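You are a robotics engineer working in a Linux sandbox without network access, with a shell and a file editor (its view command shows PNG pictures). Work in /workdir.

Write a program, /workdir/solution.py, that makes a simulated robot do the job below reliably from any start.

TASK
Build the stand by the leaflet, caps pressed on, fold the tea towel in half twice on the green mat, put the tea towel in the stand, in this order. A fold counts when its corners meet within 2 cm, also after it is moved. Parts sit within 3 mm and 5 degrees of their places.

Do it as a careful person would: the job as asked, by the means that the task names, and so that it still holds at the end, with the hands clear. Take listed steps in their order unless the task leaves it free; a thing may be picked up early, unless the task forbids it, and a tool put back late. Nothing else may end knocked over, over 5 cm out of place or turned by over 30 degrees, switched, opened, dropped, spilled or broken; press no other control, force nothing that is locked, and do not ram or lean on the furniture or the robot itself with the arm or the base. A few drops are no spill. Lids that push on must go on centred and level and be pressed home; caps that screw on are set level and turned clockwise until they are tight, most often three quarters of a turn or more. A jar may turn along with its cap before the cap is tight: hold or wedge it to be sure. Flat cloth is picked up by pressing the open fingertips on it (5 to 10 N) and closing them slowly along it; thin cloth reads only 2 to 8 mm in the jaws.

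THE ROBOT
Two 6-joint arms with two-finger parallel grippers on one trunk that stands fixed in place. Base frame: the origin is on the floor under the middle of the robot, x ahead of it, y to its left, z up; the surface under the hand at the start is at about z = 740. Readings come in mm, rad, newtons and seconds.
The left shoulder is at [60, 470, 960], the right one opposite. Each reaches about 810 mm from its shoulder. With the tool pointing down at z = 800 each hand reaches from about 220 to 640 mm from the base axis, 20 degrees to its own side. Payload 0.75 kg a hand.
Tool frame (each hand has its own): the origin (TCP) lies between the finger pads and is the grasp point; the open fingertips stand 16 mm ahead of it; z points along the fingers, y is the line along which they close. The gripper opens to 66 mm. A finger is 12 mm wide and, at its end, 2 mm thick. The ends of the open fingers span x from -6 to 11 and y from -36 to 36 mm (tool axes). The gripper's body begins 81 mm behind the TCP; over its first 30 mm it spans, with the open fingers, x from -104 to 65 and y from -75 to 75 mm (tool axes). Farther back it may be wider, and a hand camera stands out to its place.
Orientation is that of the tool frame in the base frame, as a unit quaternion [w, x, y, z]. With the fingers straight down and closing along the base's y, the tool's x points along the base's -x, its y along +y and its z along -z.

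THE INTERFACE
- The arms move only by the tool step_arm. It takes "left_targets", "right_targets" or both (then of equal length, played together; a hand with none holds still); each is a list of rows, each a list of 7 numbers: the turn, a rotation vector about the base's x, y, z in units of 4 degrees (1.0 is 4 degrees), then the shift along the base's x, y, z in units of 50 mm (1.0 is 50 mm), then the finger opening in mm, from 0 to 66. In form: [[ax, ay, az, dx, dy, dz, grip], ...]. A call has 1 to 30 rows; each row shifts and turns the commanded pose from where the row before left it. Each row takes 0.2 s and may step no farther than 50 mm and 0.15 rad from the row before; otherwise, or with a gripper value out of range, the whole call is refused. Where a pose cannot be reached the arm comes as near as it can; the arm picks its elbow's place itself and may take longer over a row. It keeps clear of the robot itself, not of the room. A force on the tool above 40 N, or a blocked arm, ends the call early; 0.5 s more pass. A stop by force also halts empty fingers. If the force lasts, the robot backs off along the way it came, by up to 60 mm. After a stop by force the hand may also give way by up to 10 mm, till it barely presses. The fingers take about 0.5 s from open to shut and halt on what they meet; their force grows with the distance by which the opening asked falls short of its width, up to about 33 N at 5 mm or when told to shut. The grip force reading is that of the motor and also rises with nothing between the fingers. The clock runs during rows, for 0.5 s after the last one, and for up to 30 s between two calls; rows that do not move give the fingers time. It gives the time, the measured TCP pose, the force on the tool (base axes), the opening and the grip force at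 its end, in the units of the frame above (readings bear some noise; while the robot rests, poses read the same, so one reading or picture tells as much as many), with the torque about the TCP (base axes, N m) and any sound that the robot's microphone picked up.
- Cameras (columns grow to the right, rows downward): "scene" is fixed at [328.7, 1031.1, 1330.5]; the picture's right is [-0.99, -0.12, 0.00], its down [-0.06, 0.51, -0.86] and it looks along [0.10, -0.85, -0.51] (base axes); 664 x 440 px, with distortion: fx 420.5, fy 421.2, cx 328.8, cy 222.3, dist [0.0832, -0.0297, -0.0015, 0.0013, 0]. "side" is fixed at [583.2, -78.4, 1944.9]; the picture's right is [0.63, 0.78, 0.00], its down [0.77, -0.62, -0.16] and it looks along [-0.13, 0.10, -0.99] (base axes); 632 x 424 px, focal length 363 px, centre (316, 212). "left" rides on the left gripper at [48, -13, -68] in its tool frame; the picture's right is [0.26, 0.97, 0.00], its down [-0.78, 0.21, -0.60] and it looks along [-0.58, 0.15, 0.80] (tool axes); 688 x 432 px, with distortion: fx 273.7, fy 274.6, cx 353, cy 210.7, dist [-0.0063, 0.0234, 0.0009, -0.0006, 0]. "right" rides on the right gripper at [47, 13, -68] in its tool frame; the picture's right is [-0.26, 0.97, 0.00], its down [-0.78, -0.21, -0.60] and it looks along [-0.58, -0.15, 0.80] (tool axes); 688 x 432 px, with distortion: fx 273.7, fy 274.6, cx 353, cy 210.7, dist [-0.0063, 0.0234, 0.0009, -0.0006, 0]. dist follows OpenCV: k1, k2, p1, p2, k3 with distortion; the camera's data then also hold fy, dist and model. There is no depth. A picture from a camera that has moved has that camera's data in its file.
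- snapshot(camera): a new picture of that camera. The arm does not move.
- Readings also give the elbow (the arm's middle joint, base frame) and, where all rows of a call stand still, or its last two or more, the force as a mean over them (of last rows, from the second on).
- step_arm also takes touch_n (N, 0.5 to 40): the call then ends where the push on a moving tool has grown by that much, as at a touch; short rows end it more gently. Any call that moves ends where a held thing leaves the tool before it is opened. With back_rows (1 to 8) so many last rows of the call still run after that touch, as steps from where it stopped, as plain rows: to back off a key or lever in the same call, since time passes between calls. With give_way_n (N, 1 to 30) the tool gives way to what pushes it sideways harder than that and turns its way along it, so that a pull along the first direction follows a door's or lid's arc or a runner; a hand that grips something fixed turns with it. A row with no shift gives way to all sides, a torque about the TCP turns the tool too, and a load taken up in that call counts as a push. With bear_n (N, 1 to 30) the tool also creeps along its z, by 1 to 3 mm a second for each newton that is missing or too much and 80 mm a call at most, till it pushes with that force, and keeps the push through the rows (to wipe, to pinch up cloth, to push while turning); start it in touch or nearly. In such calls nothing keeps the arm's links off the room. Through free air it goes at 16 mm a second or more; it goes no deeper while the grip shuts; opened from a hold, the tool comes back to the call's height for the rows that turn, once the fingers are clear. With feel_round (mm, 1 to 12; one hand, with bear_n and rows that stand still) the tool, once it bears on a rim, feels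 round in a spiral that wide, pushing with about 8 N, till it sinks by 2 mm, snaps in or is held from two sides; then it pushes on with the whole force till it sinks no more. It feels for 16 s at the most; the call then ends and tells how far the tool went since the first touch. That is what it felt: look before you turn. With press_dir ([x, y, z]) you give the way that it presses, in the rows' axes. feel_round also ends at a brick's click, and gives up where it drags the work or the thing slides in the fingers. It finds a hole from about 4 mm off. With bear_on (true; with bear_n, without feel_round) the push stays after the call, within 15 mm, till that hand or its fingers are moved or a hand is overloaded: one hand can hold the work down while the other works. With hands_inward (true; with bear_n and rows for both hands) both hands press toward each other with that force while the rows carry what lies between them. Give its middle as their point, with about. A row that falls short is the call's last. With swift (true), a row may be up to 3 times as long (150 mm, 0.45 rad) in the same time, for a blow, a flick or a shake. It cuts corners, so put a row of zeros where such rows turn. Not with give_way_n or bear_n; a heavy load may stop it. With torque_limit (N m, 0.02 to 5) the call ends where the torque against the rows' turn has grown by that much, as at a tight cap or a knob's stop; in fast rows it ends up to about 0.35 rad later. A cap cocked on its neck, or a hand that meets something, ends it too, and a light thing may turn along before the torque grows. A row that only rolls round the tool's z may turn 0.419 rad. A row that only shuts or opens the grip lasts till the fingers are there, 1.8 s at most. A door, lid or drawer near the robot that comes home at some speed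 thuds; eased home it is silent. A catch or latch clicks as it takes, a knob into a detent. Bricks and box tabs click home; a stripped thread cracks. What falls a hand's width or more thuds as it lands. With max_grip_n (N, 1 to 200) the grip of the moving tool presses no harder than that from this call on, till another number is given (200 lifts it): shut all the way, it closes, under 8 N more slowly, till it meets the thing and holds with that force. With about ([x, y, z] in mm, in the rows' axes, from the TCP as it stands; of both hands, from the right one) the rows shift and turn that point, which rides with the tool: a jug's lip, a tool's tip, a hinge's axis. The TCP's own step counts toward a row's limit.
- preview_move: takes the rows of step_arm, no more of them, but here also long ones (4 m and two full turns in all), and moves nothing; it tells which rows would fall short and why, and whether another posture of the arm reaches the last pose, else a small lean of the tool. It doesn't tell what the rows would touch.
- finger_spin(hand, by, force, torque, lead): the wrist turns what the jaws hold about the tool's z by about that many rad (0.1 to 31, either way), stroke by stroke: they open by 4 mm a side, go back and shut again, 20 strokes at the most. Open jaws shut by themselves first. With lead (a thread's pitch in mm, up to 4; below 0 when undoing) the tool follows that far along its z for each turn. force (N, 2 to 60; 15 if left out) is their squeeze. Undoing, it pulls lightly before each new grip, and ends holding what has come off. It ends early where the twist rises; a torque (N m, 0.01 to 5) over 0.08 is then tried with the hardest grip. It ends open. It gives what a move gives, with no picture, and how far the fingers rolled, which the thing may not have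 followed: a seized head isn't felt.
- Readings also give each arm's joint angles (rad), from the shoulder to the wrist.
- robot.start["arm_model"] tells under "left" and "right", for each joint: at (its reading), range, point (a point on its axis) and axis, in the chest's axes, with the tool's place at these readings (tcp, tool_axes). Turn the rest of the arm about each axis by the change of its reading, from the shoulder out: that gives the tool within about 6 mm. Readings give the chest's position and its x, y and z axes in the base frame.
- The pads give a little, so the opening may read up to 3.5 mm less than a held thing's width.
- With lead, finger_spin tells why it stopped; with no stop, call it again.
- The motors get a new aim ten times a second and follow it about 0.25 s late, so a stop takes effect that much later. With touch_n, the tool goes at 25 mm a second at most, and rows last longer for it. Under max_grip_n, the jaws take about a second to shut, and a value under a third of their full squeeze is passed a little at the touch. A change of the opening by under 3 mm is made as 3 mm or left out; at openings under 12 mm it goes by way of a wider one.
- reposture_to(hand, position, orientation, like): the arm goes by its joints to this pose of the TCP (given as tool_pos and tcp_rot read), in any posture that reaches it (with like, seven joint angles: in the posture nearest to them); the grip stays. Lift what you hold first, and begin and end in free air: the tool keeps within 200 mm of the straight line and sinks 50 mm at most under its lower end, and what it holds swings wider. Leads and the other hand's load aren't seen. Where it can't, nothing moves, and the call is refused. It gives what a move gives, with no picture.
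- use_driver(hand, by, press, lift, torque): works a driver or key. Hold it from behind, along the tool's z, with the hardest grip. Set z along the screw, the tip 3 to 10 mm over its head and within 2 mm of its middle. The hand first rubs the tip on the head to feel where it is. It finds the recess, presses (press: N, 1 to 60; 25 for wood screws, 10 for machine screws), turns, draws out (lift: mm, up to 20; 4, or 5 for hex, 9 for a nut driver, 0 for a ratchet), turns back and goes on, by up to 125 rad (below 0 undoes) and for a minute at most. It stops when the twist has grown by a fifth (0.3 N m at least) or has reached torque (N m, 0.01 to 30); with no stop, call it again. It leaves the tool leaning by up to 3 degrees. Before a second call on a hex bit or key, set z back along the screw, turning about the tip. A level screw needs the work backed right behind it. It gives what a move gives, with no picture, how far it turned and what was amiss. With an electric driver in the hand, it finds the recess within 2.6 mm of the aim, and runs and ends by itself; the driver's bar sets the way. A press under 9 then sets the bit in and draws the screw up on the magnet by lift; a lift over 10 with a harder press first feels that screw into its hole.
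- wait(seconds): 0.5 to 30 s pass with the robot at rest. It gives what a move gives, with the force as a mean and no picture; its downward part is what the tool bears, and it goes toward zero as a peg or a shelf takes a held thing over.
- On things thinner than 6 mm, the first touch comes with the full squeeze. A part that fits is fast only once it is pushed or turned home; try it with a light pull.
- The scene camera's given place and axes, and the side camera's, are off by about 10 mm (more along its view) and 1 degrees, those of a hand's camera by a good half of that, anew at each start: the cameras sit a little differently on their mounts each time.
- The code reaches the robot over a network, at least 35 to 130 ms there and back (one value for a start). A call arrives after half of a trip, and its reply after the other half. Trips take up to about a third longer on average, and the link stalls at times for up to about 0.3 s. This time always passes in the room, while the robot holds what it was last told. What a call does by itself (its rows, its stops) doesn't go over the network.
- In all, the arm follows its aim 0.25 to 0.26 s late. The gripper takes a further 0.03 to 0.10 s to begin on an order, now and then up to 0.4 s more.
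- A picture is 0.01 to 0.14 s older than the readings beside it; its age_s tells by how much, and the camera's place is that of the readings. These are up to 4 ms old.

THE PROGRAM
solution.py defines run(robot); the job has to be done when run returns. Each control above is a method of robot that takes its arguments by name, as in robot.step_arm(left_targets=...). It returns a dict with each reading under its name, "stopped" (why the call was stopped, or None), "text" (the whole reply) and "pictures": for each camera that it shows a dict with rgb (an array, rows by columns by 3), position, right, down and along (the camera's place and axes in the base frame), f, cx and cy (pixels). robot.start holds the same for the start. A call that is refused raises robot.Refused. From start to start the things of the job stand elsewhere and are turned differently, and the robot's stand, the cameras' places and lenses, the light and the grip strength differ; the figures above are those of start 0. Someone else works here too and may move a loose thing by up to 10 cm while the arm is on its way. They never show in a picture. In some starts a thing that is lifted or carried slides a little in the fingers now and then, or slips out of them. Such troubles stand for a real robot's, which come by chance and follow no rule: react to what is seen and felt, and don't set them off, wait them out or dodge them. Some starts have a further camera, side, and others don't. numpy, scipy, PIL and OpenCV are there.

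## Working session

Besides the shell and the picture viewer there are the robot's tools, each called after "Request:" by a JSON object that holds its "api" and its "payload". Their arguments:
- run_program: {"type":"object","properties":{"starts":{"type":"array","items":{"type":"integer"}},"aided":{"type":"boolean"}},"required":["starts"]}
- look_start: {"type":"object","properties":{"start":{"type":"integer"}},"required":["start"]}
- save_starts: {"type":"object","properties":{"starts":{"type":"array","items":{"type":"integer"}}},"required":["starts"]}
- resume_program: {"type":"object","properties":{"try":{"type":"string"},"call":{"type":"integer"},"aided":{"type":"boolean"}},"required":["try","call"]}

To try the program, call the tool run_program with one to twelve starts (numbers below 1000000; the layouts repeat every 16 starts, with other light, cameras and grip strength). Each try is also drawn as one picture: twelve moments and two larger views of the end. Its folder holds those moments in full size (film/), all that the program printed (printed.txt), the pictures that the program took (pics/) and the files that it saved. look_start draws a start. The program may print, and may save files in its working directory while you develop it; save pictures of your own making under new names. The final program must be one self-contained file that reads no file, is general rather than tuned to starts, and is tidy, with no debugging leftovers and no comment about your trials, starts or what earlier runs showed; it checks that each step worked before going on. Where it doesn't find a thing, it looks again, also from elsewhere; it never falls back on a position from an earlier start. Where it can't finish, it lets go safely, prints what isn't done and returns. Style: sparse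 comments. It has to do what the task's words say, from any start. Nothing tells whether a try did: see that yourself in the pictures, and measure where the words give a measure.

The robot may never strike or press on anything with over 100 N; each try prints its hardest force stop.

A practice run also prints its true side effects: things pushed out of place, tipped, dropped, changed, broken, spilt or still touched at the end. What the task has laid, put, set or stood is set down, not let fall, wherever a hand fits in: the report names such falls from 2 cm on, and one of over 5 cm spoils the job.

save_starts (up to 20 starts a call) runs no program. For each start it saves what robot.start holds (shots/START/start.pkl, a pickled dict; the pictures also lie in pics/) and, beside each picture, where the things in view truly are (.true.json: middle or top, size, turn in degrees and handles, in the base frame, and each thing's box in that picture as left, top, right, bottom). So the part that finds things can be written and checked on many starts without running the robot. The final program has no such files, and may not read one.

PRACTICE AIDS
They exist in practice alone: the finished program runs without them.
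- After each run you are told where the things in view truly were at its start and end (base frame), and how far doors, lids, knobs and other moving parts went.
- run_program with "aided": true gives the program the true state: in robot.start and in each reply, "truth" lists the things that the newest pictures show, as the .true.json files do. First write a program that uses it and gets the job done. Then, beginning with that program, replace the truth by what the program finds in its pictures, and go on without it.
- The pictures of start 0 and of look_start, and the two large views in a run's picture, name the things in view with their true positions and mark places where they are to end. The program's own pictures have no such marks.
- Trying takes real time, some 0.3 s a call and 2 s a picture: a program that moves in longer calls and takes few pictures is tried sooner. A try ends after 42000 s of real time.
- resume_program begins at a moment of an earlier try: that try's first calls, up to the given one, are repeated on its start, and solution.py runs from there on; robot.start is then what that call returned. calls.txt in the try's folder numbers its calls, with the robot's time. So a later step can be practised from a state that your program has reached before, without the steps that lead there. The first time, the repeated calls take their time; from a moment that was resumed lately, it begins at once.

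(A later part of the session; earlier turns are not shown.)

```bash
cd /workdir && cat src/h_towel.py
```

```text
# ---------------------------------------------------------------- the towel

P = dict(aside=12, ahead=18, roll=15, outside=6, taut=7, scoop2=64, hem2=58, reach=275, low=9, across2=8, roll2=0,  #dev
         lanes=((0, -100, 10), (-20, -85, 7), (20, -85, 7)), force2=10, twist=12, rub={2: 2.0, 4: 3.5}, stop=4, switch=28, ups=(6, 9, 11), aim2=11,  #dev
         lay=((120, 238, 35, 0), (65, 208, 30, 0), (0, 183, 22, 0), (-75, 158, 12, 0), (-141, 140, 5, 0)), release=(2, 1, 0),  #dev
         stops=((-10, 110, 82, 0), (-17, 25, 80, 0.2), (-6, -52, 72, 0.55), (30, -76, 58, 0.85), (62, -76, 44, 1), (82, -70, 34, 1)))  #dev
PINCH, JOG_INSET = 48.0, 22.0
STAND_BOX = [list(itertools.product(np.linspace(-146, 146, 9), (-116, 116), (-12, 0)))]
BUILT_BOX = [list(itertools.product(np.linspace(-146, 146, 9), (-116, 116), (-12, WOOD_TOP)))]
HALF_WIDTH = 68.0


def over(arm, point, heading, pitch=0.0, roll=0.0):
    """The fingertips at point, the hand leaning as far as its reach asks for."""
    point = np.asarray(point, float)
    pose = frame(point, spin(toward(heading) * roll)) @ tip_pose(np.zeros(3), heading, pitch)
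    return leaned(arm, pose, point, 0.12)


def tips(arm):
    return apply(arm.pose, TIP * UP)


class Folder(Builder):
    """Folds the towel and lays it in the stand."""

    def cloth(self, shots):
        box = BUILT_BOX if self.built else STAND_BOX
        return ClothView([shot.without(box, self.stand) for shot in shots], self.mat)

    def look_over_mat(self):
        shots = []
        for arm in self.arms:
            spots = [np.array([x, self.mat[1, 3] + arm.side * 160, CLOTH]) for x in (310, 460, 600)]
            shots += [self.look(arm, spot, 0, 340, 12, 8, 'towel') for spot in spots]
            self.rest(arm)
        return self.cloth(shots)

    def lane(self):
        """The y at which the open towel lies on the mat, clear of the stand."""
        clear = max(apply(self.stand, STAND_BOX[0])[:, 1].max() + 222, apply(self.stand, [-DOWEL_X, DOWEL_Y, 0])[1] + 262)
        return np.clip(clear, self.mat[1, 3] + np.clip(-self.mat[1, 3], -15, 15), self.mat[1, 3] + 30)

    def square_towel(self, ahead):
        """Slides the open towel until it lies square, so far ahead of the mat's middle; returns its pose."""
        for attempt in range(3):
            towel, share = self.look_over_mat().whole(TOWEL)
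            home = frame([self.mat[0, 3] + ahead, self.lane(), CLOTH])
            say('TOWEL', towel[:3, 3], float(deg(bearing(towel[:, 0]))), float(share), 'home', home[:3, 3]); peek(self, 'towel')  #dev
            if share < 0.4:
                raise Trouble('the towel does not lie open')
            spots = {arm: np.array([np.clip((home - towel)[0, 3], -60, 45), arm.side * 145, 0]) for arm in self.arms}
            if attempt == 2 or max(norm(apply(home, spot) - apply(towel, spot)) for spot in spots.values()) < 16:
                return towel
            self.slide([towel, shifted(towel, max(22 - self.gap_to_base(towel), 0) * self.stand[:3, 1]), home], spots)

    def gap_to_base(self, towel):
        return apply(inverse(self.stand) @ towel, [[x, -TOWEL[1], 0] for x in (-TOWEL[0], TOWEL[0])])[:, 1].min() - 113

    def hold_down(self, arm, pose):
        self.travel(arm, raised(pose, 70), raised(pose, 21), height=CLOTH + 80, opening=8)
        self.move(arm, pose, speed=30)
        self.move_together({arm: [pose] * 3}, speed=0, push={arm: -8 * UP})

    def clear_base(self):
        """Parks the price board. A towel that reaches onto the base may cling to it, and is held down meanwhile."""
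        self.survey_stand()
        clings = (np.abs(apply(inverse(self.free_towel()) @ self.stand, [0, 113, 0])[:2]) < TOWEL + 3).all()
        if clings:
            spot = at_height(apply(self.stand, [0, 225, 0]), CLOTH)
            heading = self.left.natural_heading(spot)
            spot -= max(norm((spot - self.left.shoulder)[:2]) - 680, 0) * toward(heading)
            self.hold_down(self.left, over(self.left, spot, heading, rad(10)))
        self.park_board(24 if clings else 2)
        peek(self, 'parked')  #dev
        self.move(self.left, raised(self.left.pose, 15), speed=60)
        self.free_hands()

    def free_towel(self):
        """Frees the far corners; returns the towel's pose."""
        for _ in range(3):
            view = self.look_over_mat()
            towel, _ = view.whole(TOWEL)
            peek(self, 'towel')  #dev
            if not any(self.free_corner(arm, view, towel) for arm in self.arms):
                return towel
        raise Trouble('a corner of the towel is caught')

    def free_corner(self, arm, view, towel):
        """Pulls the far corner on the arm's side out from under the leaflet or the tray; returns whether it had to."""
        corner = towel @ frame([TOWEL[0], arm.side * TOWEL[1], 0])
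        beyond, beside = view.covered(corner, arm.side)
        say('   covered', arm.side, beyond, beside)  #dev
        if beside < 22:
            return False
        if beyond > beside:
            self.pry(arm, corner @ frame([-30, -arm.side * 20, 0]))
        x, way = (-60, [-40, 0, 0]) if beyond > beside else (70, [0, -arm.side * 75, 0])
        self.slide([towel, towel, towel @ frame(way)], {hand: np.array([x, hand.side * 160, 0]) for hand in self.arms}, 6)
        return True

    def pry(self, arm, spot):
        """Spreads the fingers: one draws the cloth at spot back along its x, the other keeps what is beyond from following."""
        point, out, widths = spot[:3, 3], spot[:3, 0], np.linspace(12, OPEN, 15)
        upright = tip_pose(np.zeros(3), handy(arm, point, bearing(spot[:, 1])))
        pose = leaned(arm, frame(point, spin(-rad(12) * spot[:3, 1])) @ upright, point, 0.2)
        apart, push = pose[:3, 1] * np.sign(pose[:3, 1] @ out), {arm: -6 * UP}
        poses = [shifted(pose, width / 2 * apart - max(width - 34, 0) * out) for width in widths]
        self.travel(arm, shifted(poses[0], -100 * pose[:3, 2]), raised(poses[0], 14), opening=widths[0])
        self.settle(arm, within=2)
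        self.move(arm, poses[0], speed=30)
        self.move_together({arm: poses[:1] * 2}, speed=0, push=push)
        say('PRY', tips(arm) - apply(arm.goal, TIP * UP), float(deg(np.arccos(-pose[2, 2])))); self.shoot(arm, 'pry')  #dev
        self.move_together({arm: poses[1:]}, speed=0, grips={arm: OPEN}, push=push)
        say('PRY', tips(arm) - apply(arm.goal, TIP * UP)); self.shoot(arm, 'pry')  #dev
        self.move(arm, shifted(arm.pose, -20 * pose[:3, 2]), shifted(poses[-1], -100 * pose[:3, 2]), speed=80)
        self.rest(arm)

    def pinch_corner(self, arm, towel):
        """Pinches up the far corner on the arm's side; returns the hand's pitch and how far the corner is ahead of it."""
        guess = towel @ frame([TOWEL[0], arm.side * TOWEL[1], 0])
        for distance, reach in ((210, 40), (280, 70)):
            shot = self.look(arm, apply(guess, [-25, -arm.side * 25, 0]), 0, distance, 13, 12, 'corner')
            corner, share = self.cloth([shot]).corner(guess, arm.side, (50, 50), reach)
            say('CORNER', arm.name, corner[:3, 3], float(deg(bearing(corner[:, 0]))), float(share))  #dev
            if share > 0.6:
                break
        if share < 0.4:
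            raise Trouble('a corner of the towel is not where it was')
        heading, inward = bearing(corner[:, 0]), -arm.side * corner[:3, 1]
        end = apply(corner, [-P['ahead'], 0, 0]) + (P['aside'] + PINCH) * inward
        pitch = least_pitch(arm, end - 8 * corner[:3, 0], heading)
        end -= 10 * pitch * corner[:3, 0]
        start = end - (PINCH / 2 - 1) * inward
        self.travel(arm, tip_pose(start + 70 * UP, heading, pitch), tip_pose(start + 9 * UP, heading, pitch), opening=PINCH)
        self.settle(arm, within=2)
        self.move(arm, tip_pose(start - 6 * UP, heading, pitch), speed=30)
        self.move_together({arm: [tip_pose(end - 6 * UP, heading, pitch)]}, speed=12, pressing=True, grips={arm: 0})
        self.jaws(arm, 0, 2)
        say('PINCH', arm.name, float(deg(pitch)), arm.opening, arm.force, (arm.pose - arm.goal)[:3, 3])  #dev
        self.move(arm, tip_pose(end + 14 * UP, heading, pitch), speed=60)
        if arm.opening < 1:
            raise Trouble(f'the {arm.name} hand missed the towel')
        return pitch, (corner[:3, 3] - end) @ towel[:3, 0] - 2 * pitch

    def fold_lengthwise(self):
        """Lifts the towel by its far corners, lays half of it toward the robot and the other half back over it."""
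        towel = self.square_towel(-42)
        holds = {arm: self.pinch_corner(arm, towel) for arm in self.arms}
        span, length = norm((self.left.goal - self.right.goal)[:2, 3]), 2 * TOWEL[0] - P['ahead']
        edge = frame([np.clip(460, *self.mat[0, 3] + [-5, 25]), self.lane() - 10, CLOTH])

        def both(*stops):
            """Each stop: where the held edge is, from where it is to end, its height and the added pitch and roll."""
            return {arm: [over(arm, apply(edge, [x - ahead, arm.side * span / 2, height]), bearing(edge[:, 0]),
                               min(pitch + rad(lean), rad(38)), arm.side * rad(roll)) for x, height, lean, roll in stops]
                    for arm, (pitch, ahead) in holds.items()}

        lift = both((135, length, 35, 0))
        self.move_together({arm: [shifted(arm.goal, [-40, 0, 120])] + lift[arm] for arm in self.arms}, speed=120)
        for _ in range(8):
            span += 8
            self.move_together(both((135, length, 35, 0)))
            reached = (tips(self.left) - tips(self.right))[1]
            if span - reached > 4:
                break
        span = reached
        say('span', span, self.left.opening, self.right.opening); peek(self, 'hang')  #dev
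        self.move_together(both(*P['lay']), speed=80)
        edge = shifted(edge, [-8, 10, 0])
        stops = (-125, 105, 10, 0), (-90, 75, 25, 0), (-40, 44, 35, 0)
        corners, seen = apply(edge, [[-26, TOWEL[1], 0], [-26, -TOWEL[1], 0]]), [False, False]
        for look in range(4):
            self.move_together(both(*stops), speed=80)
            for k, arm in enumerate(self.arms):
                corner, share = self.cloth([self.shoot(arm, 'edge')]).corner(frame(corners[k], edge[:3, :3]), arm.side, (16, 30), 14 if seen[k] else 45, 6)
                seen[k] |= share > 0.45
                corners[k] = corner[:3, 3] if share > 0.45 else corners[k] + (0 if seen[k] else 4 * look) * edge[:3, 0]
            c = peek(self, 'edge'); say('FAR edge', corners[:, :2].ravel(), seen, *([] if c is None else ['lower', (corners - c[[0, 1]])[:, :2].ravel()]))  #dev
            edge = frame(corners.mean(0), rz(bearing(corners[0] - corners[1]) - np.pi / 2))
            if look and all(seen):
                break
            stops = (-10, 28, 28, 0),
        self.strip = edge @ frame([-HALF_WIDTH, 0, 0])
        edge = edge @ frame(P['release'])
        self.move_together(both((0, 24, 5, P['roll']), (1, 8, 0, P['roll'] / 2)), speed=60)
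        self.move_together(both((1, -2, 0, 0)), speed=30)
        span += 64
        self.move_together(both((1, -2, 0, 0)), speed=20, pressing=True, grips=dict.fromkeys(self.arms, PINCH))
        say('released', edge[:2, 3], float(deg(bearing(edge[:, 0]))), *[(arm.pose - arm.goal)[:3, 3] for arm in self.arms])  #dev
        self.move_together({arm: [raised(arm.pose, 15), leaned(arm, raised(arm.goal, 130))] for arm in self.arms}, speed=80)
        peek(self, 'laid1')  #dev
        for arm in self.arms: self.look(arm, apply(edge, [-10, arm.side * 185, 0]), -0.3 * arm.side, 140, 14, 8, 'near1')  #dev
        self.free_hands()

    def slide(self, stops, spots, force=4.0):
        """Presses the fingertips on spots of the towel, {arm: spot}, and takes it, taut, through three level poses."""
        start, between, end = stops

        def poses(height, stretch, *places):
            return {arm: [over(arm, apply(place, spot + [0, arm.side * stretch, height]), 0) for place in places]
                    for arm, spot in spots.items()}

        for arm in spots:
            self.travel(arm, *poses(45, 0, start)[arm], *poses(14, 0, start)[arm], opening=0)
        self.move_together(poses(2, 0, start), speed=30)
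        self.move_together(poses(2, P['taut'], start, *[blend(between, end, share) for share in np.linspace(0, 1, 5)]),
                           speed=50, push=dict.fromkeys(spots, -force * UP))
        say('   slide', *[tips(arm) - apply(end, spot) for arm, spot in spots.items()], float(norm(tips(self.left) - tips(self.right))))  #dev
        for arm in spots:
            arm.goal = arm.pose
        self.move_together({arm: [raised(arm.pose, 15), leaned(arm, raised(arm.pose, 70))] for arm in spots}, speed=80)
        for arm in spots:
            arm.grip = OPEN
            self.rest(arm)

    def measure_end(self, arm, guess, half=HALF_WIDTH):
        """The end of the folded towel near guess, with x pointing out of it, and half its width."""
        for _ in range(2):
            spot = apply(guess, [-15, 0, 0])
            view = self.cloth([self.look(arm, spot, arm.natural_heading(spot), 280, 14, 12, 'end')])
            found = [view.corner(guess @ frame([0, side * half, 0]), side, (45, 45), 45, 18) for side in (1, -1)]
            (first, second), share = (corner[:3, 3] for corner, _ in found), min(share for _, share in found)
            say('END', arm.name, first, second, float(norm(first - second)), float(deg(bearing(first - second))) - 90, float(share)); peek(self, 'end')  #dev
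            if share > 0.5 and abs(norm(first - second) / 2 - half) < 12:
                return frame((first + second) / 2, rz(bearing(first - second) - np.pi / 2)), norm(first - second) / 2
            guess = frame((first + second) / 2, guess[:3, :3])
        raise Trouble('an end of the towel is not where it was')

    def scoop(self, arm, edge):
        """Gathers both layers at an edge, whose x points into the cloth; returns whether the jaws hold them.

        One finger pins them while the other pushes them up into a ridge; the jaws shut on that just off the mat.
        """
        opening, half_shut = P['scoop2'], P['switch']
        inward, pin = edge[:3, 0], apply(edge, [opening - P['outside'], 0, 0])
        heading = handy(arm, pin, bearing(edge[:, 1]))
        pitch, push = max(least_pitch(arm, spot, heading) for spot in (pin, edge[:3, 3])), {arm: -P['force2'] * UP}
        poses = [frame(pin, spin(np.cross(inward, UP) * rad(3.2 - 2.4 * width / opening))) @ tip_pose(-width / 2 * inward, heading, pitch)
                 for width in np.linspace(opening, half_shut, 14)]
        self.travel(arm, raised(poses[0], 50), raised(poses[0], 14), opening=opening)
        self.settle(arm, within=2)
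        self.move(arm, poses[0], speed=30)
        self.move_together({arm: poses[:1] * 3}, speed=0, push=push)
        say('PRESSED', tips(arm) - apply(arm.goal, TIP * UP), 'tilt', float(deg(arm.pose[2, 1]) * np.sign(arm.pose[:3, 1] @ inward)))  #dev
        self.move_together({arm: poses[1:]}, speed=0, grips={arm: half_shut}, push=push)
        for height in P['ups']:
            # The ridge's top can wedge at the upper end of the pads.
            self.move_together({arm: [tip_pose(pin - 9 * inward + height * UP, heading, pitch)] * 4}, speed=0, grips={arm: 18})
            self.move_together({arm: [shifted(arm.goal, step * inward) for step in np.linspace(1.5, 9, 6)]}, speed=0, grips={arm: 0})
            width = self.jaws(arm, 0, 2)
            say('SCOOP', float(height), np.r_[arm.opening, arm.force, tips(arm) - apply(arm.goal, TIP * UP)]); peek(self, 'scooped')  #dev
            if width < 6:
                break
        self.move(arm, raised(arm.goal, 10), speed=60)
        if 2.2 < arm.opening < 8:
            return True
        self.move_together({arm: [raised(pose, 8) for pose in poses[::-1]]}, speed=0, grips={arm: opening})
        return False

    def fold_across(self):
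        """The right hand lays the right end on the left one, which the left hand watches."""
        arm, hem = self.right, P['hem2']
        near, half = self.measure_end(arm, self.strip @ frame([0, -TOWEL[1], 0], rz(-np.pi / 2)))
        near = near @ HALF_TURN
        if not any(self.scoop(arm, near @ frame([deeper, -P['across2'], 0])) for deeper in (0, 5, 10)):
            raise Trouble('the right hand missed the towel')
        far = near @ frame([P['reach'], 0, 0])

        def path(*stops):
            """Each stop: where the held end is from the far one, its height and the hand's roll."""
            return [over(arm, apply(far, [x - hem, -P['aim2'], height]), bearing(far[:, 0]) - np.pi / 2, 0, rad(roll))
                    for x, height, roll in stops]

        self.move(arm, *path((-225, 60, 0), (-265, 110, 0), (-235, 120, 0), (-180, 140, 0), (-130, 120, 10)), speed=80)
        far, half = self.measure_end(self.left, far)
        with contextlib.suppress(Trouble):
            corner, short, _ = self.measure_layers(self.left, far @ frame([0, -half, 0], rz(-np.pi / 2)))
            if short > 3:
                self.jog(self.left, corner, short + 5, P['rub'][2])
                self.measure_layers(self.left, corner)  #dev
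                far, half = self.measure_end(self.left, far)
        say('FAR', apply(inverse(near), far[:3, 3]), float(deg(bearing(far[:, 0]) - bearing(near[:, 0]))), arm.opening)  #dev
        watch(self, self.left, apply(far, [-25, -10, 15]), bearing(-far[:, 0]) + 0.2, 250, 45)  #dev
        roll, low = P['roll2'], P['low']
        self.move(arm, *path((-60, 80, 0), (-25, 45, roll), (-6, 24, roll), (0, 14, roll)), speed=60)
        self.settle(arm, within=2, tries=3)
        peek(self, 'low')  #dev
        self.move(arm, *path((0, low, roll)), speed=30)
        rise = OPEN / 2 * abs(arm.goal[2, 1])
        self.move_together({arm: [raised(arm.goal, rise)]}, speed=4, grips={arm: OPEN})
        self.jaws(arm, OPEN, 2)
        peek(self, 'opened')  #dev
        self.move(arm, shifted(arm.pose, -15 * arm.pose[:3, 2]), leaned(arm, shifted(arm.goal, -70 * arm.goal[:3, 2])), speed=60)
        peek(self, 'left')  #dev
        self.folded = far @ frame([-FOLDED[1], 0, 0], rz(-np.pi / 2))

    def smooth(self):
        """The right hand holds the fold down while the left one strokes the hem flat."""
        far = self.folded @ frame([0, FOLDED[1], 0], ACROSS)
        heading = bearing(far[:, 0])
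        self.watcher = None  #dev
        pin = over(self.right, apply(far, [-162, 0, 5.7]), heading - np.pi / 2, 0, rad(30))
        self.hold_down(self.right, pin)
        for y, start, height in P['lanes']:
            poses = [tip_pose(apply(far, [x, y, z]), heading + np.pi, rad(35))
                     for x, z in ((-20, 60), (start, 55), (start, height + 4), (start + 15, height), (-8, height), (-8, 55))]
            self.move(self.left, *poses[:3])
            self.settle(self.left, within=2, tries=3)
            self.move(self.left, *poses[3:5], speed=40)
            say('STROKE', tips(self.left) - apply(self.left.goal, TIP * UP), tips(self.right) - apply(self.right.goal, TIP * UP))  #dev
            self.move(self.left, poses[5])
            peek(self, 'combed')  #dev
        self.move(self.left, shifted(self.left.goal, [0, 80, 60]))
        self.move(self.right, raised(self.right.pose, 15), raised(pin, 66), speed=60)
        watch(self, self.left, apply(far, [-25, -10, 15]), bearing(-far[:, 0]) + 0.2, 250, 45); peek(self, 'done'); self.watcher = None  #dev
        self.rest(self.right)

    def match_corners(self):
        self.even_out(self.left)
        watch(self, self.left, apply(self.folded, [40, 85, 5]), -np.pi / 2 + 0.2, 180, 50); peek(self, 'jogged'); self.watcher = None  #dev
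        self.rest(self.left)

    def measure_layers(self, arm, corner):
        """The open corner of the layers, and how far the top one stops short of it along its y and its x."""
        shots = [self.look(arm, apply(corner, [-15, -10, 0]), bearing(corner[:, 0]), 190, 16, 4, 'open')]
        view = StandView(shots, self.mat, self.stand) if corner[2, 3] > BASE else self.cloth(shots)
        found, share = view.corner(corner, 1, (50, 30), 40)
        corner = frame(found[:3, 3], corner[:3, :3])
        end, short = view.shortfall(corner)
        ledge = view.ledge(corner @ frame([0, end - min(short, 45), 0]))
        say('OPEN', arm.name, corner[:2, 3], float(deg(bearing(corner[:, 0]))), float(share), end, 'ledge', float(ledge), 'short', float(short)); peek(self, 'jog')  #dev
        if share < 0.35 or short > 45:
            raise Trouble('the layers of the towel do not lie on each other')
        return corner @ frame([0, end, 0]), short, ledge

    def even_out(self, arm):
        """Brings the folded towel's top layer up to the edges of those under it."""
        guess = self.folded @ frame([*FOLDED, 0])
        stowed = guess[2, 3] > BASE
        corner, short, ledge = self.measure_layers(arm, guess)
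        # Where the third layer juts out beyond the lower half, the top one belongs between them.
        jut = np.clip(apply(inverse(guess), corner[:3, 3]), 0, 7) * (not stowed)
        for allowed in (10.5, 12.5):
            if ledge > allowed and not (stowed and apply(inverse(self.stand), corner[:3, 3])[1] > 76):
                self.jog(arm, corner @ frame([0, -short - 2 * JOG_INSET, 0], rz(-np.pi / 2)), ledge + 7, P['rub'][4])
                corner, short, ledge = self.measure_layers(arm, corner)
        for allowed in (5, 9, 11, 12):
            if short < max(allowed, jut[1] + 5) or stowed and apply(inverse(self.stand), corner[:3, 3])[0] < -99:
                break
            # The whole pile slides until it meets the finger that stops it.
            self.jog(arm, corner, min(short, 22) + (10 if stowed else 6 - 1.4 * jut[1]), P['rub'][4])
            corner, short, ledge = self.measure_layers(arm, corner)
        if short > 12.5 or ledge > 17:
            raise Trouble('the corners of the towel do not meet')

    def drag(self, arm, poses, force, speed, **options):
        """Slides the pressing hand along poses, and then on by as much as friction has held it back."""
        push = {arm: -force * UP}
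        self.move_together({arm: poses}, speed, push=push, **options)
        for _ in range(2):
            short = at_height((poses[-1] - arm.pose)[:3, 3], 0)
            say('   drag', short)  #dev
            if 3 < norm(short) < 25:
                self.move_together({arm: [shifted(arm.goal, 0.8 * short)]}, 30, push=push, **options)

    def jog(self, arm, corner, travel, thickness):
        """Next to a corner, one finger stands beyond it along its y as a stop, and the other rubs the top layer toward that."""
        stop, heading = apply(corner, [-JOG_INSET, P['stop'], -1]), bearing(corner[:, 0])
        widths = np.linspace(10 + travel, 10, 9)
        options = [[frame(stop, spin(-corner[:3, 0] * thickness / (width + 2))) @ tip_pose(-width / 2 * corner[:3, 1], heading, pitch)
                    for width in widths] for pitch in sorted(rad(np.arange(-20, 41, 2.5)), key=abs)]
        margins = [min(0.1, *map(arm.margin, poses)) for poses in options]
        if max(margins) < 0:
            return
        poses = options[np.argmax(margins)]
        self.travel(arm, raised(poses[0], 60), raised(poses[0], 20), opening=widths[0])
        self.settle(arm, within=1.5)
        self.move(arm, poses[0], speed=30)
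        self.move_together({arm: poses[:1] * 3}, speed=0, push={arm: -8 * UP})
        self.drag(arm, poses[1:] + poses[-1:], 8, 0, grips={arm: widths[-1]})
        say('JOG', tips(arm) - apply(poses[-1], TIP * UP), float(deg(np.arcsin(-poses[0][2, 0]))), arm.opening); self.shoot(arm, 'jog')  #dev
        arm.goal = arm.pose
        self.move_together({arm: [raised(arm.pose, 15), raised(arm.pose, 60)]}, speed=40, grips={arm: 30})

    def find_folded(self):
        """Brings the folded towel's pose up to date: x points to its open side and y to its open end."""
        shots = [self.look(self.right, self.folded[:3, 3] + [x, 0, 0], 0.3, 340, 12, 8, 'folded') for x in (-70, 70)]
        pose, share = self.cloth(shots).whole(FOLDED, bearing(self.folded[:, 0]))
        say('FOLDED', pose[:3, 3], float(deg(bearing(pose[:, 0]))), float(share), 'moved', (inverse(self.folded) @ pose)[:2, 3])  #dev
        if share < 0.4:
            raise Trouble('the folded towel was not found')
        self.folded = pose

    def steer(self, arm, spot, end):
        """Presses the open fingertips on a spot of the folded towel and takes it to another level pose."""
        start = self.folded
        turn = wrap(bearing(end[:, 0]) - bearing(start[:, 0]))
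        heading = arm.natural_heading(apply(start, spot)) - 0.2
        stops = [(apply(blend(start, end, share), spot), heading + 1.12 * share * turn) for share in np.linspace(0, 1, 5)]
        pitch = max(rad(10), *(least_pitch(arm, *stop) for stop in stops))
        poses = [tip_pose(*stop, pitch) for stop in stops]
        self.travel(arm, raised(poses[0], 70), raised(poses[0], 16), opening=OPEN)
        self.move(arm, poses[0], speed=30)
        self.move_together({arm: poses[:1] * 2}, speed=0, push={arm: -P['twist'] * UP})
        self.folded = end
        self.drag(arm, poses[1:], P['twist'], 60)
        arm.goal = arm.pose
        self.move(arm, raised(arm.pose, 15), leaned(arm, raised(arm.pose, 120)), speed=80)

    def take_closed_corner(self, arm, bite):
        """Sweeps the corner where both folds meet together from its two sides, and lifts it if the jaws hold it."""
        corner = self.folded @ frame([*-FOLDED, 0]) @ HALF_TURN
        shot = self.look(arm, apply(corner, [-25, -25, 0]), bearing(corner[:, 0]) + 0.8, 230, 13, 12, 'closed')
        corner, share = self.cloth([shot]).corner(corner, 1, (90, 70), 40, 18)
        say('CLOSED', corner[:3, 3], float(deg(bearing(-corner[:, 0]))), float(share), 'moved', apply(inverse(self.folded), corner[:3, 3])[:2] + FOLDED)  #dev
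        if share < 0.35:
            raise Trouble('the closed corner of the towel is not where it was')
        corner = corner @ frame(axes=rz(np.pi / 4))
        pose, push = tip_pose(apply(corner, [-bite, 0, 0]), bearing(corner[:, 0])), {arm: -8 * UP}
        self.travel(arm, raised(pose, 50), raised(pose, 18), opening=OPEN)
        self.settle(arm, within=1.5)
        self.move(arm, raised(pose, 2), speed=30)
        self.move_together({arm: [pose] * 3}, speed=0, push=push)
        self.move_together({arm: [pose] * 27}, speed=0, grips={arm: 0}, push=push)
        self.jaws(arm, 0, 2)
        say('SCOOP3', np.r_[arm.opening, arm.force, tips(arm) - apply(arm.goal, TIP * UP)]); peek(self, 'stow')  #dev
        self.move(arm, raised(pose, 15), speed=60)
        if arm.opening < 1:
            self.let_go(arm, OPEN)
            return False
        self.move(arm, shifted(pose, 11 * corner[:3, 0] + 80 * UP), speed=60)
        return True

    def stow(self):
        """Draws the towel by its closed corner over the left wall and round into the far right corner of the stand."""
        self.measure_stand()
        arm, ahead = self.right, bearing(self.stand[:, 0])
        way = np.pi / 2 + 0.7 * max(ahead, 0)
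        self.find_folded()
        self.steer(arm, [-20, -35, 4], frame(at_height(apply(self.stand, [3, DOWEL_Y, 0]) + 190 * toward(way), CLOTH), rz(way - rad(55))))
        peek(self, 'steered')  #dev
        if not any(self.take_closed_corner(arm, bite) for bite in (21, 25, 18, 29)):
            raise Trouble('the right hand missed the towel')
        first = heading_of(arm.goal)
        turn = wrap(ahead - np.pi / 4 - first)
        watch(self, self.left, apply(self.stand, [-10, 130, 20]), -1.2, 400, 45)  #dev
        for *stop, share in P['stops']:
            self.move(arm, tip_pose(apply(self.stand, stop), first + share * turn, rad(5)), speed=60)
            peek(self, 'stow', ())  #dev
        self.move_together({arm: [raised(arm.goal, 1)] * 8}, speed=0, grips={arm: 50})
        self.move(arm, raised(arm.goal, 110), speed=80)
        peek(self, 'stowed'); self.watcher = None; self.rest(self.left)  #dev

    def find_stowed(self):
        """Brings the pose of the towel in the stand up to date; returns its corners there, the open one first."""
        ahead = bearing(self.stand[:, 0])
        shots = [self.look(self.right, self.stand[:3, 3], ahead + turn, 330, 16, 8, 'stowed') for turn in (1.3, -0.2)]
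        self.folded, share = StandView(shots, self.mat, self.stand).whole(FOLDED, ahead + np.pi / 2)
        corners = apply(inverse(self.stand) @ self.folded, [[*FOLDED * signs, 0] for signs in itertools.product((1, -1), repeat=2)])
        say('INSIDE', (inverse(self.stand) @ self.folded)[:2, 3], float(deg(bearing(self.folded[:, 0]))), float(deg(bearing((inverse(self.stand) @ self.folded)[:, 0]))), float(share), corners[:, :2].ravel().round()); peek(self, 'tidy')  #dev
        if share < 0.3:
            raise Trouble('the towel does not lie in the stand')
        return corners[:, :2]

    def tidy(self):
        """Slides the towel clear of the walls, with room for the fingers at its open end."""
        for attempt in range(4):
            corners = self.find_stowed()
            if (np.abs(corners - [17, 0]) < np.array([110, 87]) + 6 * attempt).all():
                return
            spot = np.clip(apply(inverse(self.stand) @ self.folded, [-15, -25, 4]), [-40, -28, 0], [40, 28, 9])
            self.steer(self.right, apply(inverse(self.folded) @ self.stand, spot), self.stand @ frame([14, -8, 1], rz(rad(90))))
        raise Trouble('the towel does not lie clear of the walls')

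    def match_again(self):
        """The drag has shifted the layers."""
        self.tidy()
        self.even_out(self.right)
        peek(self, 'rejogged'); self.find_stowed()  #dev
        self.rest(self.right)
```

```bash
cd /workdir && sed -n 255,280p src/g_build.py; cat src/f_hand.py; cat dev/devtools.py dev/e64.py dev/e66.py
```

```text
        self.travel(arm, raised(hook[0], 45), raised(hook[0], 18), opening=0)
        self.settle(arm, within=2)
        self.move_together({arm: hook[:1]}, speed=30, push={arm: -2 * UP})
        say('DRAG', centre, by, apply(arm.pose, TIP * UP) - apply(arm.goal, TIP * UP), arm.force); self.shoot(arm, 'rake')  #dev
        self.move_together({arm: hook[1:]}, speed=40, push={arm: -2 * UP})
        self.move(arm, raised(shifted(hook[-1], 6 * ahead), 50), speed=100)
        self.jaws(arm, OPEN)
        return shifted(pose, by)

    def pass_slat(self, bar):
        """Lays a slat of that kind where the right hand takes it: a tipped or stray one first, else the nearest."""
        if not any(slat[0] is bar for slat in self.slats):
            shots = self.survey_parts()
            tipped = self.troubled and self.tipped_slat(bar, shots)
            if tipped:
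                return self.hand_over(*tipped)
        ranks = {k: (merit < 0.75, pose[1, 3] > 130, norm(pose[:2, 3] - self.left.shoulder[:2]))
                 for k, (kind, pose, merit) in enumerate(self.slats) if kind is bar}
        if not ranks:
            raise Trouble(f'no {bar.name} was found')
        pose = self.slats.pop(min(ranks, key=ranks.get))[1]
        if norm(pose[:2, 3] - self.swap[:2]) < 30:
            return pose
        arm = self.nearer_arm(pose[:3, 3])
        pose = self.measure(arm, bar, pose)
        for _ in range(3):


# ---------------------------------------------------------------- looking, taking and setting down

CAMERA_TURN = rad(14.5)
CLEAR = TABLE + 145


def leaned(arm, pose, pivot=None, margin=0.1):
    """The pose, leaned away from the shoulder about pivot just enough to be in reach."""
    pivot = pose[:3, 3] if pivot is None else pivot
    axis = toward(arm.natural_heading(pivot) - np.pi / 2)
    for angle in rad(np.arange(0, 60, 2.0)):
        option = frame(pivot, spin(axis * angle)) @ shifted(pose, -pivot)
        if arm.margin(option) > margin or arm.ik(option)[4] < JOINT_LOW[4] + margin:
            return option
    return pose


def view_pose(arm, target, heading, distance, slant=9.0, tilt=0.0):
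    """The camera faces heading and sees target slant degrees below its picture's top, tilt degrees off the vertical."""
    pose = tool_pose(target, heading - arm.side * CAMERA_TURN)
    sight = rz(heading) @ ry(np.pi - rad(slant)) @ UP
    pose = shifted(pose, -distance * sight - pose[:3, :3] @ arm.mount[:3, 3])
    pose = frame(target, spin(toward(heading - np.pi / 2) * rad(tilt - slant))) @ shifted(pose, -target)
    return leaned(arm, pose, target, 0.15)


def tip_pose(point, heading, pitch=0.0):
    """The tool with the lowest corner of its fingertips at point."""
    pose = tool_pose(point, heading, pitch)
    return shifted(pose, -pose[:3, :3] @ [8 * np.tanh(pitch * 8), 0, TIP])


def least_pitch(arm, point, heading, margin=0.12, most=40):
    for pitch in rad(np.arange(0, most + 1, 2.5)):
        if arm.margin(tip_pose(point, heading, pitch)) > margin:
            break
    return pitch


def handy(arm, point, heading):
    """heading or its opposite, whichever suits the wrist; it is biased toward the middle of the table."""
    best = arm.natural_heading(point) - 0.25 * arm.side
    return best + wrap(heading - best, np.pi)


class Hands(Rig):
    """Moves that serve every kind of part."""

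    def travel(self, arm, *poses, height=CLEAR, opening=None):
        """Goes to the first pose over the given height, and on through the others."""
        start, end = arm.goal, poses[0]
        over = [leaned(arm, raised(pose, height - pose[2, 3]), margin=0.0) for pose in (start, end) if pose[2, 3] < height - 1]
        if opening is not None and start[2, 3] < height - 1:
            self.move(arm, over.pop(0))
        arm.grip = arm.grip if opening is None else opening
        self.move(arm, *over, *poses)

    def rest(self, arm):
        self.travel(arm, tool_pose(arm.shoulder + [280, 0, 20], 0))

    def look(self, arm, target, heading, distance, slant=9.0, tilt=9.0, tag=''):
        self.travel(arm, view_pose(arm, target, heading, distance, slant, tilt), opening=OPEN if arm.grip else None)
        return self.shoot(arm, tag)

    def grasp(self, arm, pose, opening):
        """Comes down along the fingers and shuts them; returns the width held."""
        back = -pose[:3, 2]
        self.travel(arm, shifted(pose, 45 * back), shifted(pose, 22 * back), opening=opening)
        self.settle(arm, within=2.5, tries=2)
        self.lower(arm, pose)
        arm.taken = pose
        return self.jaws(arm, 0)

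    def lower(self, arm, pose):
        """Comes down to pose, the last of the way by the readings."""
        self.move(arm, raised(pose, 5), speed=50)
        for _ in range(2):
            left = arm.pose[2, 3] - pose[2, 3]
            if left > 1.2:
                self.sink(arm, [raised(arm.goal, -min(left - 0.3, 7))], arm.aim - arm.reading_for(arm.goal), 4.0)

    def let_go(self, arm, by=14.0):
        width = min(arm.opening + by, OPEN)
        if self.jaws(arm, width) < width - 4:
            self.jaws(arm, width, 3)
        arm.taken = None
        self.move(arm, leaned(arm, shifted(arm.goal, -30 * arm.goal[:3, 2]), margin=0.0), speed=100)

    def shove(self, arm, point, by):
        """Presses the open fingertips on a flat thing and slides it."""
        pose = leaned(arm, tip_pose(point, handy(arm, point, bearing(by))), point)
        self.travel(arm, raised(pose, 60), raised(pose, 20), opening=OPEN)
        self.move(arm, pose, speed=30)
        self.move_together({arm: [pose] * 3}, speed=0, push={arm: -6 * UP})
        self.move_together({arm: [shifted(pose, by)]}, speed=40, push={arm: -6 * UP})
        self.move(arm, raised(arm.pose, 60), speed=80)

    def free_hands(self):
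        """Puts back what the hands hold and takes them out of the way."""
        for arm in sorted(self.arms, key=lambda arm: arm.taken is not None):
            if arm.taken is not None and self.jaws(arm, 0) > 4:
                self.travel(arm, raised(arm.taken, 20))
                self.lower(arm, arm.taken)
            elif arm.grip < 1 < arm.opening:
                self.lay_down(arm)
            if arm.grip < 1:
                self.let_go(arm)
            self.rest(arm)

    def lay_down(self, arm):
        """Lowers held cloth until the fingertips are at the table or touch something, and opens wide."""
        with contextlib.suppress(Trouble):
            self.follow({arm: [leaned(arm, raised(arm.goal, TABLE + TIP + 10 - arm.goal[2, 3]))]}, 40, touch_n=12)
        self.let_go(arm, OPEN)

    def sink(self, arm, poses, bias, step):
        """Goes through poses in short rows, with the offset of the aim that home_in has found."""
        rows = []
        for a, b in zip([arm.goal] + poses, poses):
            count = int(norm((b - a)[:3, 3]) / step) + 1
            rows += [arm.reading_for(blend(a, b, (k + 1) / count)) + bias for k in range(count)]
        arm.goal = poses[-1]
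        return self.send({arm: rows + rows[-1:]})

    def press(self, arm, forces, floor):
        """Pushes straight down with each force in turn, until the tool is down to floor or something snaps in."""
        bias, snaps = arm.aim - arm.reading_for(arm.goal), self.snaps
        for force in forces:
            arm.goal = frame(at_height(arm.goal[:3, 3], arm.pose[2, 3]), arm.goal[:3, :3])
            if arm.goal[2, 3] < floor or self.snaps > snaps:
                break
            q = arm.reading_for(arm.goal)
            aim = q + bias + GIVE * arm.torques(q, -force * UP)
            stopped = self.send({arm: [(arm.aim + aim) / 2, aim, aim]})
            say('   press', force, (arm.pose - arm.goal)[:3, 3], deg(turn_of(arm.pose @ inverse(arm.goal))), arm.force)  #dev
            if stopped:
                break
def watch(rig, arm, target, heading, distance, tilt):
    rig.travel(arm, view_pose(arm, target, heading, distance, 10, tilt), opening=66)
    rig.watcher = arm.name

def peek(rig, tag, cams=('scene',)):
    cams = ([rig.watcher] if getattr(rig, 'watcher', None) else []) + list(cams)
    for c in cams:
        r = rig.robot.snapshot(camera=c); rig.calls += 1
        keep('peek', tag, c, packed(r['pictures'][c]['rgb']))
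    rig.truth = r.get('truth')
    for t in rig.truth or []:
        if t['name'] == 'tea towel':
            c = np.array(t['own_corners'])
            f = lambda v: str(np.round(v).astype(int).tolist()).replace(' ', '')
            say('PEEK', rig.calls, tag, f(c), 'gaps', f(c[3] - c[0]), f(c[2] - c[1]), *(['second', f(c[0] - c[1]), f(c[3] - c[2]), 'worst', round(max(norm(a - b) for a in c for b in c))] if norm(c[0] - c[1]) < 100 else []))
            return np.array(t['own_corners'])

def run_number():
    import os
    return int(os.path.basename(os.getcwd()).split('_')[0])

def start_number():
    import os
    return int(os.path.basename(os.getcwd()).split('start')[1].split('_')[0])

def checkpoint(job, tag):
    state = {k: v for k, v in vars(job).items() if k not in ('robot', 'reply', 'left', 'right', 'arms', 'built', 'slats', 'truth')}
    state.update(built=len(job.built), left=vars(job.left), right=vars(job.right))
    pickle.dump(state, open(f'state_{job.calls}.pkl', 'wb')); say('CHECKPOINT', tag, job.calls, 't', job.clock)

def restored(cls, robot, run, call):
    class R:
        start = pickle.load(open(f'/workdir/shots/{start_number() % 16}/start.pkl', 'rb'))
    job = cls(R); job.robot = robot
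    state = pickle.load(open(f'/workdir/runs/{run:03d}_start{start_number()}/state_{call}.pkl', 'rb'))
    for arm in job.arms: vars(arm).update(state.pop(arm.name))
    vars(job).update(state); job.built = LEAFLET[:job.built]
    return job
def topple(self, way):
    arm = self.right
    pose = self.measure(arm, BOARD, self.board)
    held = self.take(arm, BOARD, pose)
    self.put(arm, held, frame(pose[:3, 3] + 6 * UP, spin(self.stand[:3, 0] * rad(35 * way)) @ pose[:3, :3]), TABLE + 30, wider=40)
    self.rest(arm)
def run(robot):
    try:
        job = Job(robot)
        steps = job.steps()
        way = {}.get(start_number())
        if way:
            def again():
                job.troubled = True
                steps[11][1]()
            job.work(steps[:11] + [('topple', lambda: topple(job, way)), (steps[11][0], again)])
            job.work(steps[12:] + [('final', lambda: (peek(job, 'final'), None)[1])])
        else:
            job.work(steps + [('final', lambda: (peek(job, 'final'), None)[1])])
        say('END', job.calls, job.clock)
    except Exception:
        say(traceback.format_exc())
FROM = (144, 'smoothing the hem')
def run(robot):
    try:
        run, tag = FROM
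        call = [int(l.split(' t ')[0].split()[-1]) for l in open(f'/workdir/runs/{run:03d}_start{start_number()}/log.txt') if l.startswith('CHECKPOINT ' + tag)][0]
        job = restored(Job, robot, run, call)
        for arm in job.arms: job.aim_at(arm, arm.aim)
        steps = job.steps()
        job.work(steps[[name for name, _ in steps].index(tag) + 1:] + [('final', lambda: (peek(job, 'final'), None)[1])])
    except Exception:
        say(traceback.format_exc())
```

```bash
cd /workdir
./lg.sh "TROUBLE|passed its limit|thud" 147 | cut -c1-220; grep -a -E "SLATS|BAR|DRAG|TAKE|TROUBLE" runs/147_start280/log.txt | tail -45 | cut -c1-200; cat dev/t126.py
```

```text
BAR tipped long slat [343.69 584.22 745.  ] -143.65 0.0 1
BAR tipped long slat [269.63 393.4  756.74] -89.69 0.13 1
BAR tipped long slat [269.63 393.4  756.74] -89.69 0.13 1
BAR tipped long slat [269.63 393.4  756.74] -89.69 0.13 1
BAR tipped long slat [269.63 393.4  756.74] -89.69 0.13 1
BAR tipped long slat [ 255.99 -165.66  745.  ] -3.3 0.0 1
BAR tipped long slat [ 255.99 -165.66  745.  ] -3.3 0.0 1
BAR tipped long slat [ 255.99 -165.66  745.  ] -3.3 0.0 1
BAR tipped long slat [ 255.99 -165.66  745.  ] -3.3 0.0 1
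BAR tipped long slat [512.59 219.56 744.77] -2.76 0.16 1
BAR tipped long slat [512.59 219.56 744.77] -2.76 0.16 1
BAR tipped long slat [512.59 219.56 744.77] -2.76 0.16 1
BAR tipped long slat [512.59 219.56 744.77] -2.76 0.16 1
BAR tipped long slat [416.63 137.06 745.  ] -177.22 0.0 1
BAR tipped long slat [416.63 137.06 745.  ] -177.22 0.0 1
BAR tipped long slat [416.63 137.06 745.  ] -177.22 0.0 1
BAR tipped long slat [416.63 137.06 745.  ] -177.22 0.0 1
BAR long slat [691.77 510.45 743.17] -122.3 0.0 0
BAR long slat [691.77 510.45 743.17] -122.3 0.0 0
BAR long slat [691.77 510.45 743.17] -122.3 0.0 0
TROUBLE 945 a long slat is not where it was | add fetch_and_mount pass_slat measure
SLATS s(599,430,749)0.94 s(556,431,749)0.94 l(656,489,744)0.57 l(727,600,742)0.43 [496.43 269.12 757.   536.92 271.57 757.  ]
BAR tipped long slat [ 235.   -393.46  745.  ] -89.4 0.0 1
BAR tipped long slat [ 235.   -393.46  745.  ] -89.4 0.0 1
BAR tipped long slat [ 240.68 -348.55  749.47] -90.37 0.13 1
BAR tipped long slat [ 240.68 -348.55  749.47] -90.37 0.13 1
BAR tipped long slat [ 825.41 -250.51  745.  ] 12.08 0.0 1
BAR tipped long slat [ 825.41 -250.51  745.  ] 12.08 0.0 1
BAR tipped long slat [ 844.04 -233.77  757.  ] 11.47 0.18 1
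BAR tipped long slat [575.07 148.5  745.  ] -173.96 0.0 1
BAR tipped long slat [575.07 148.5  745.  ] -173.96 0.0 1
BAR tipped long slat [575.07 148.5  745.  ] -173.96 0.0 1
BAR tipped long slat [575.07 148.5  745.  ] -173.96 0.0 1
BAR tipped long slat [640.72  70.32 745.  ] 105.07 0.0 1
BAR tipped long slat [640.72  70.32 745.  ] 105.07 0.0 1
BAR tipped long slat [625.58  88.26 783.31] 102.41 0.18 1
BAR tipped long slat [625.58  88.26 783.31] 102.41 0.18 1
BAR tipped long slat [ 268.96 -342.38  745.  ] -92.79 0.0 1
BAR tipped long slat [ 268.96 -342.38  745.  ] -92.79 0.0 1
BAR tipped long slat [ 268.96 -342.38  745.  ] -92.79 0.0 1
BAR tipped long slat [ 268.96 -342.38  745.  ] -92.79 0.0 1
BAR long slat [656.64 489.5  744.56] -122.52 0.0 0
BAR long slat [656.64 489.5  744.56] -122.52 0.0 0
BAR long slat [656.64 489.5  744.56] -122.52 0.0 0
TROUBLE 1037 a long slat is not where it was | add fetch_and_mount pass_slat measure
from lib import *
r=sys.argv[1]; last={}
for s in shots(r):
    T=[(t['name'][:5],tuple(int(v) for v in t['centre']),t['yaw']) for t in (s.truth or []) if 'centre' in t and 'slat' in t['name'] and 'board' not in t['name']]
    for t in T:
        k=(t[0],t[1][0]//8,t[1][1]//8,t[1][2]//3)
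        if k not in last and t[1][2]<800: last[k]=1; print(s.n,s.tag,t)bash: ./lg.sh: No such file or directory
```

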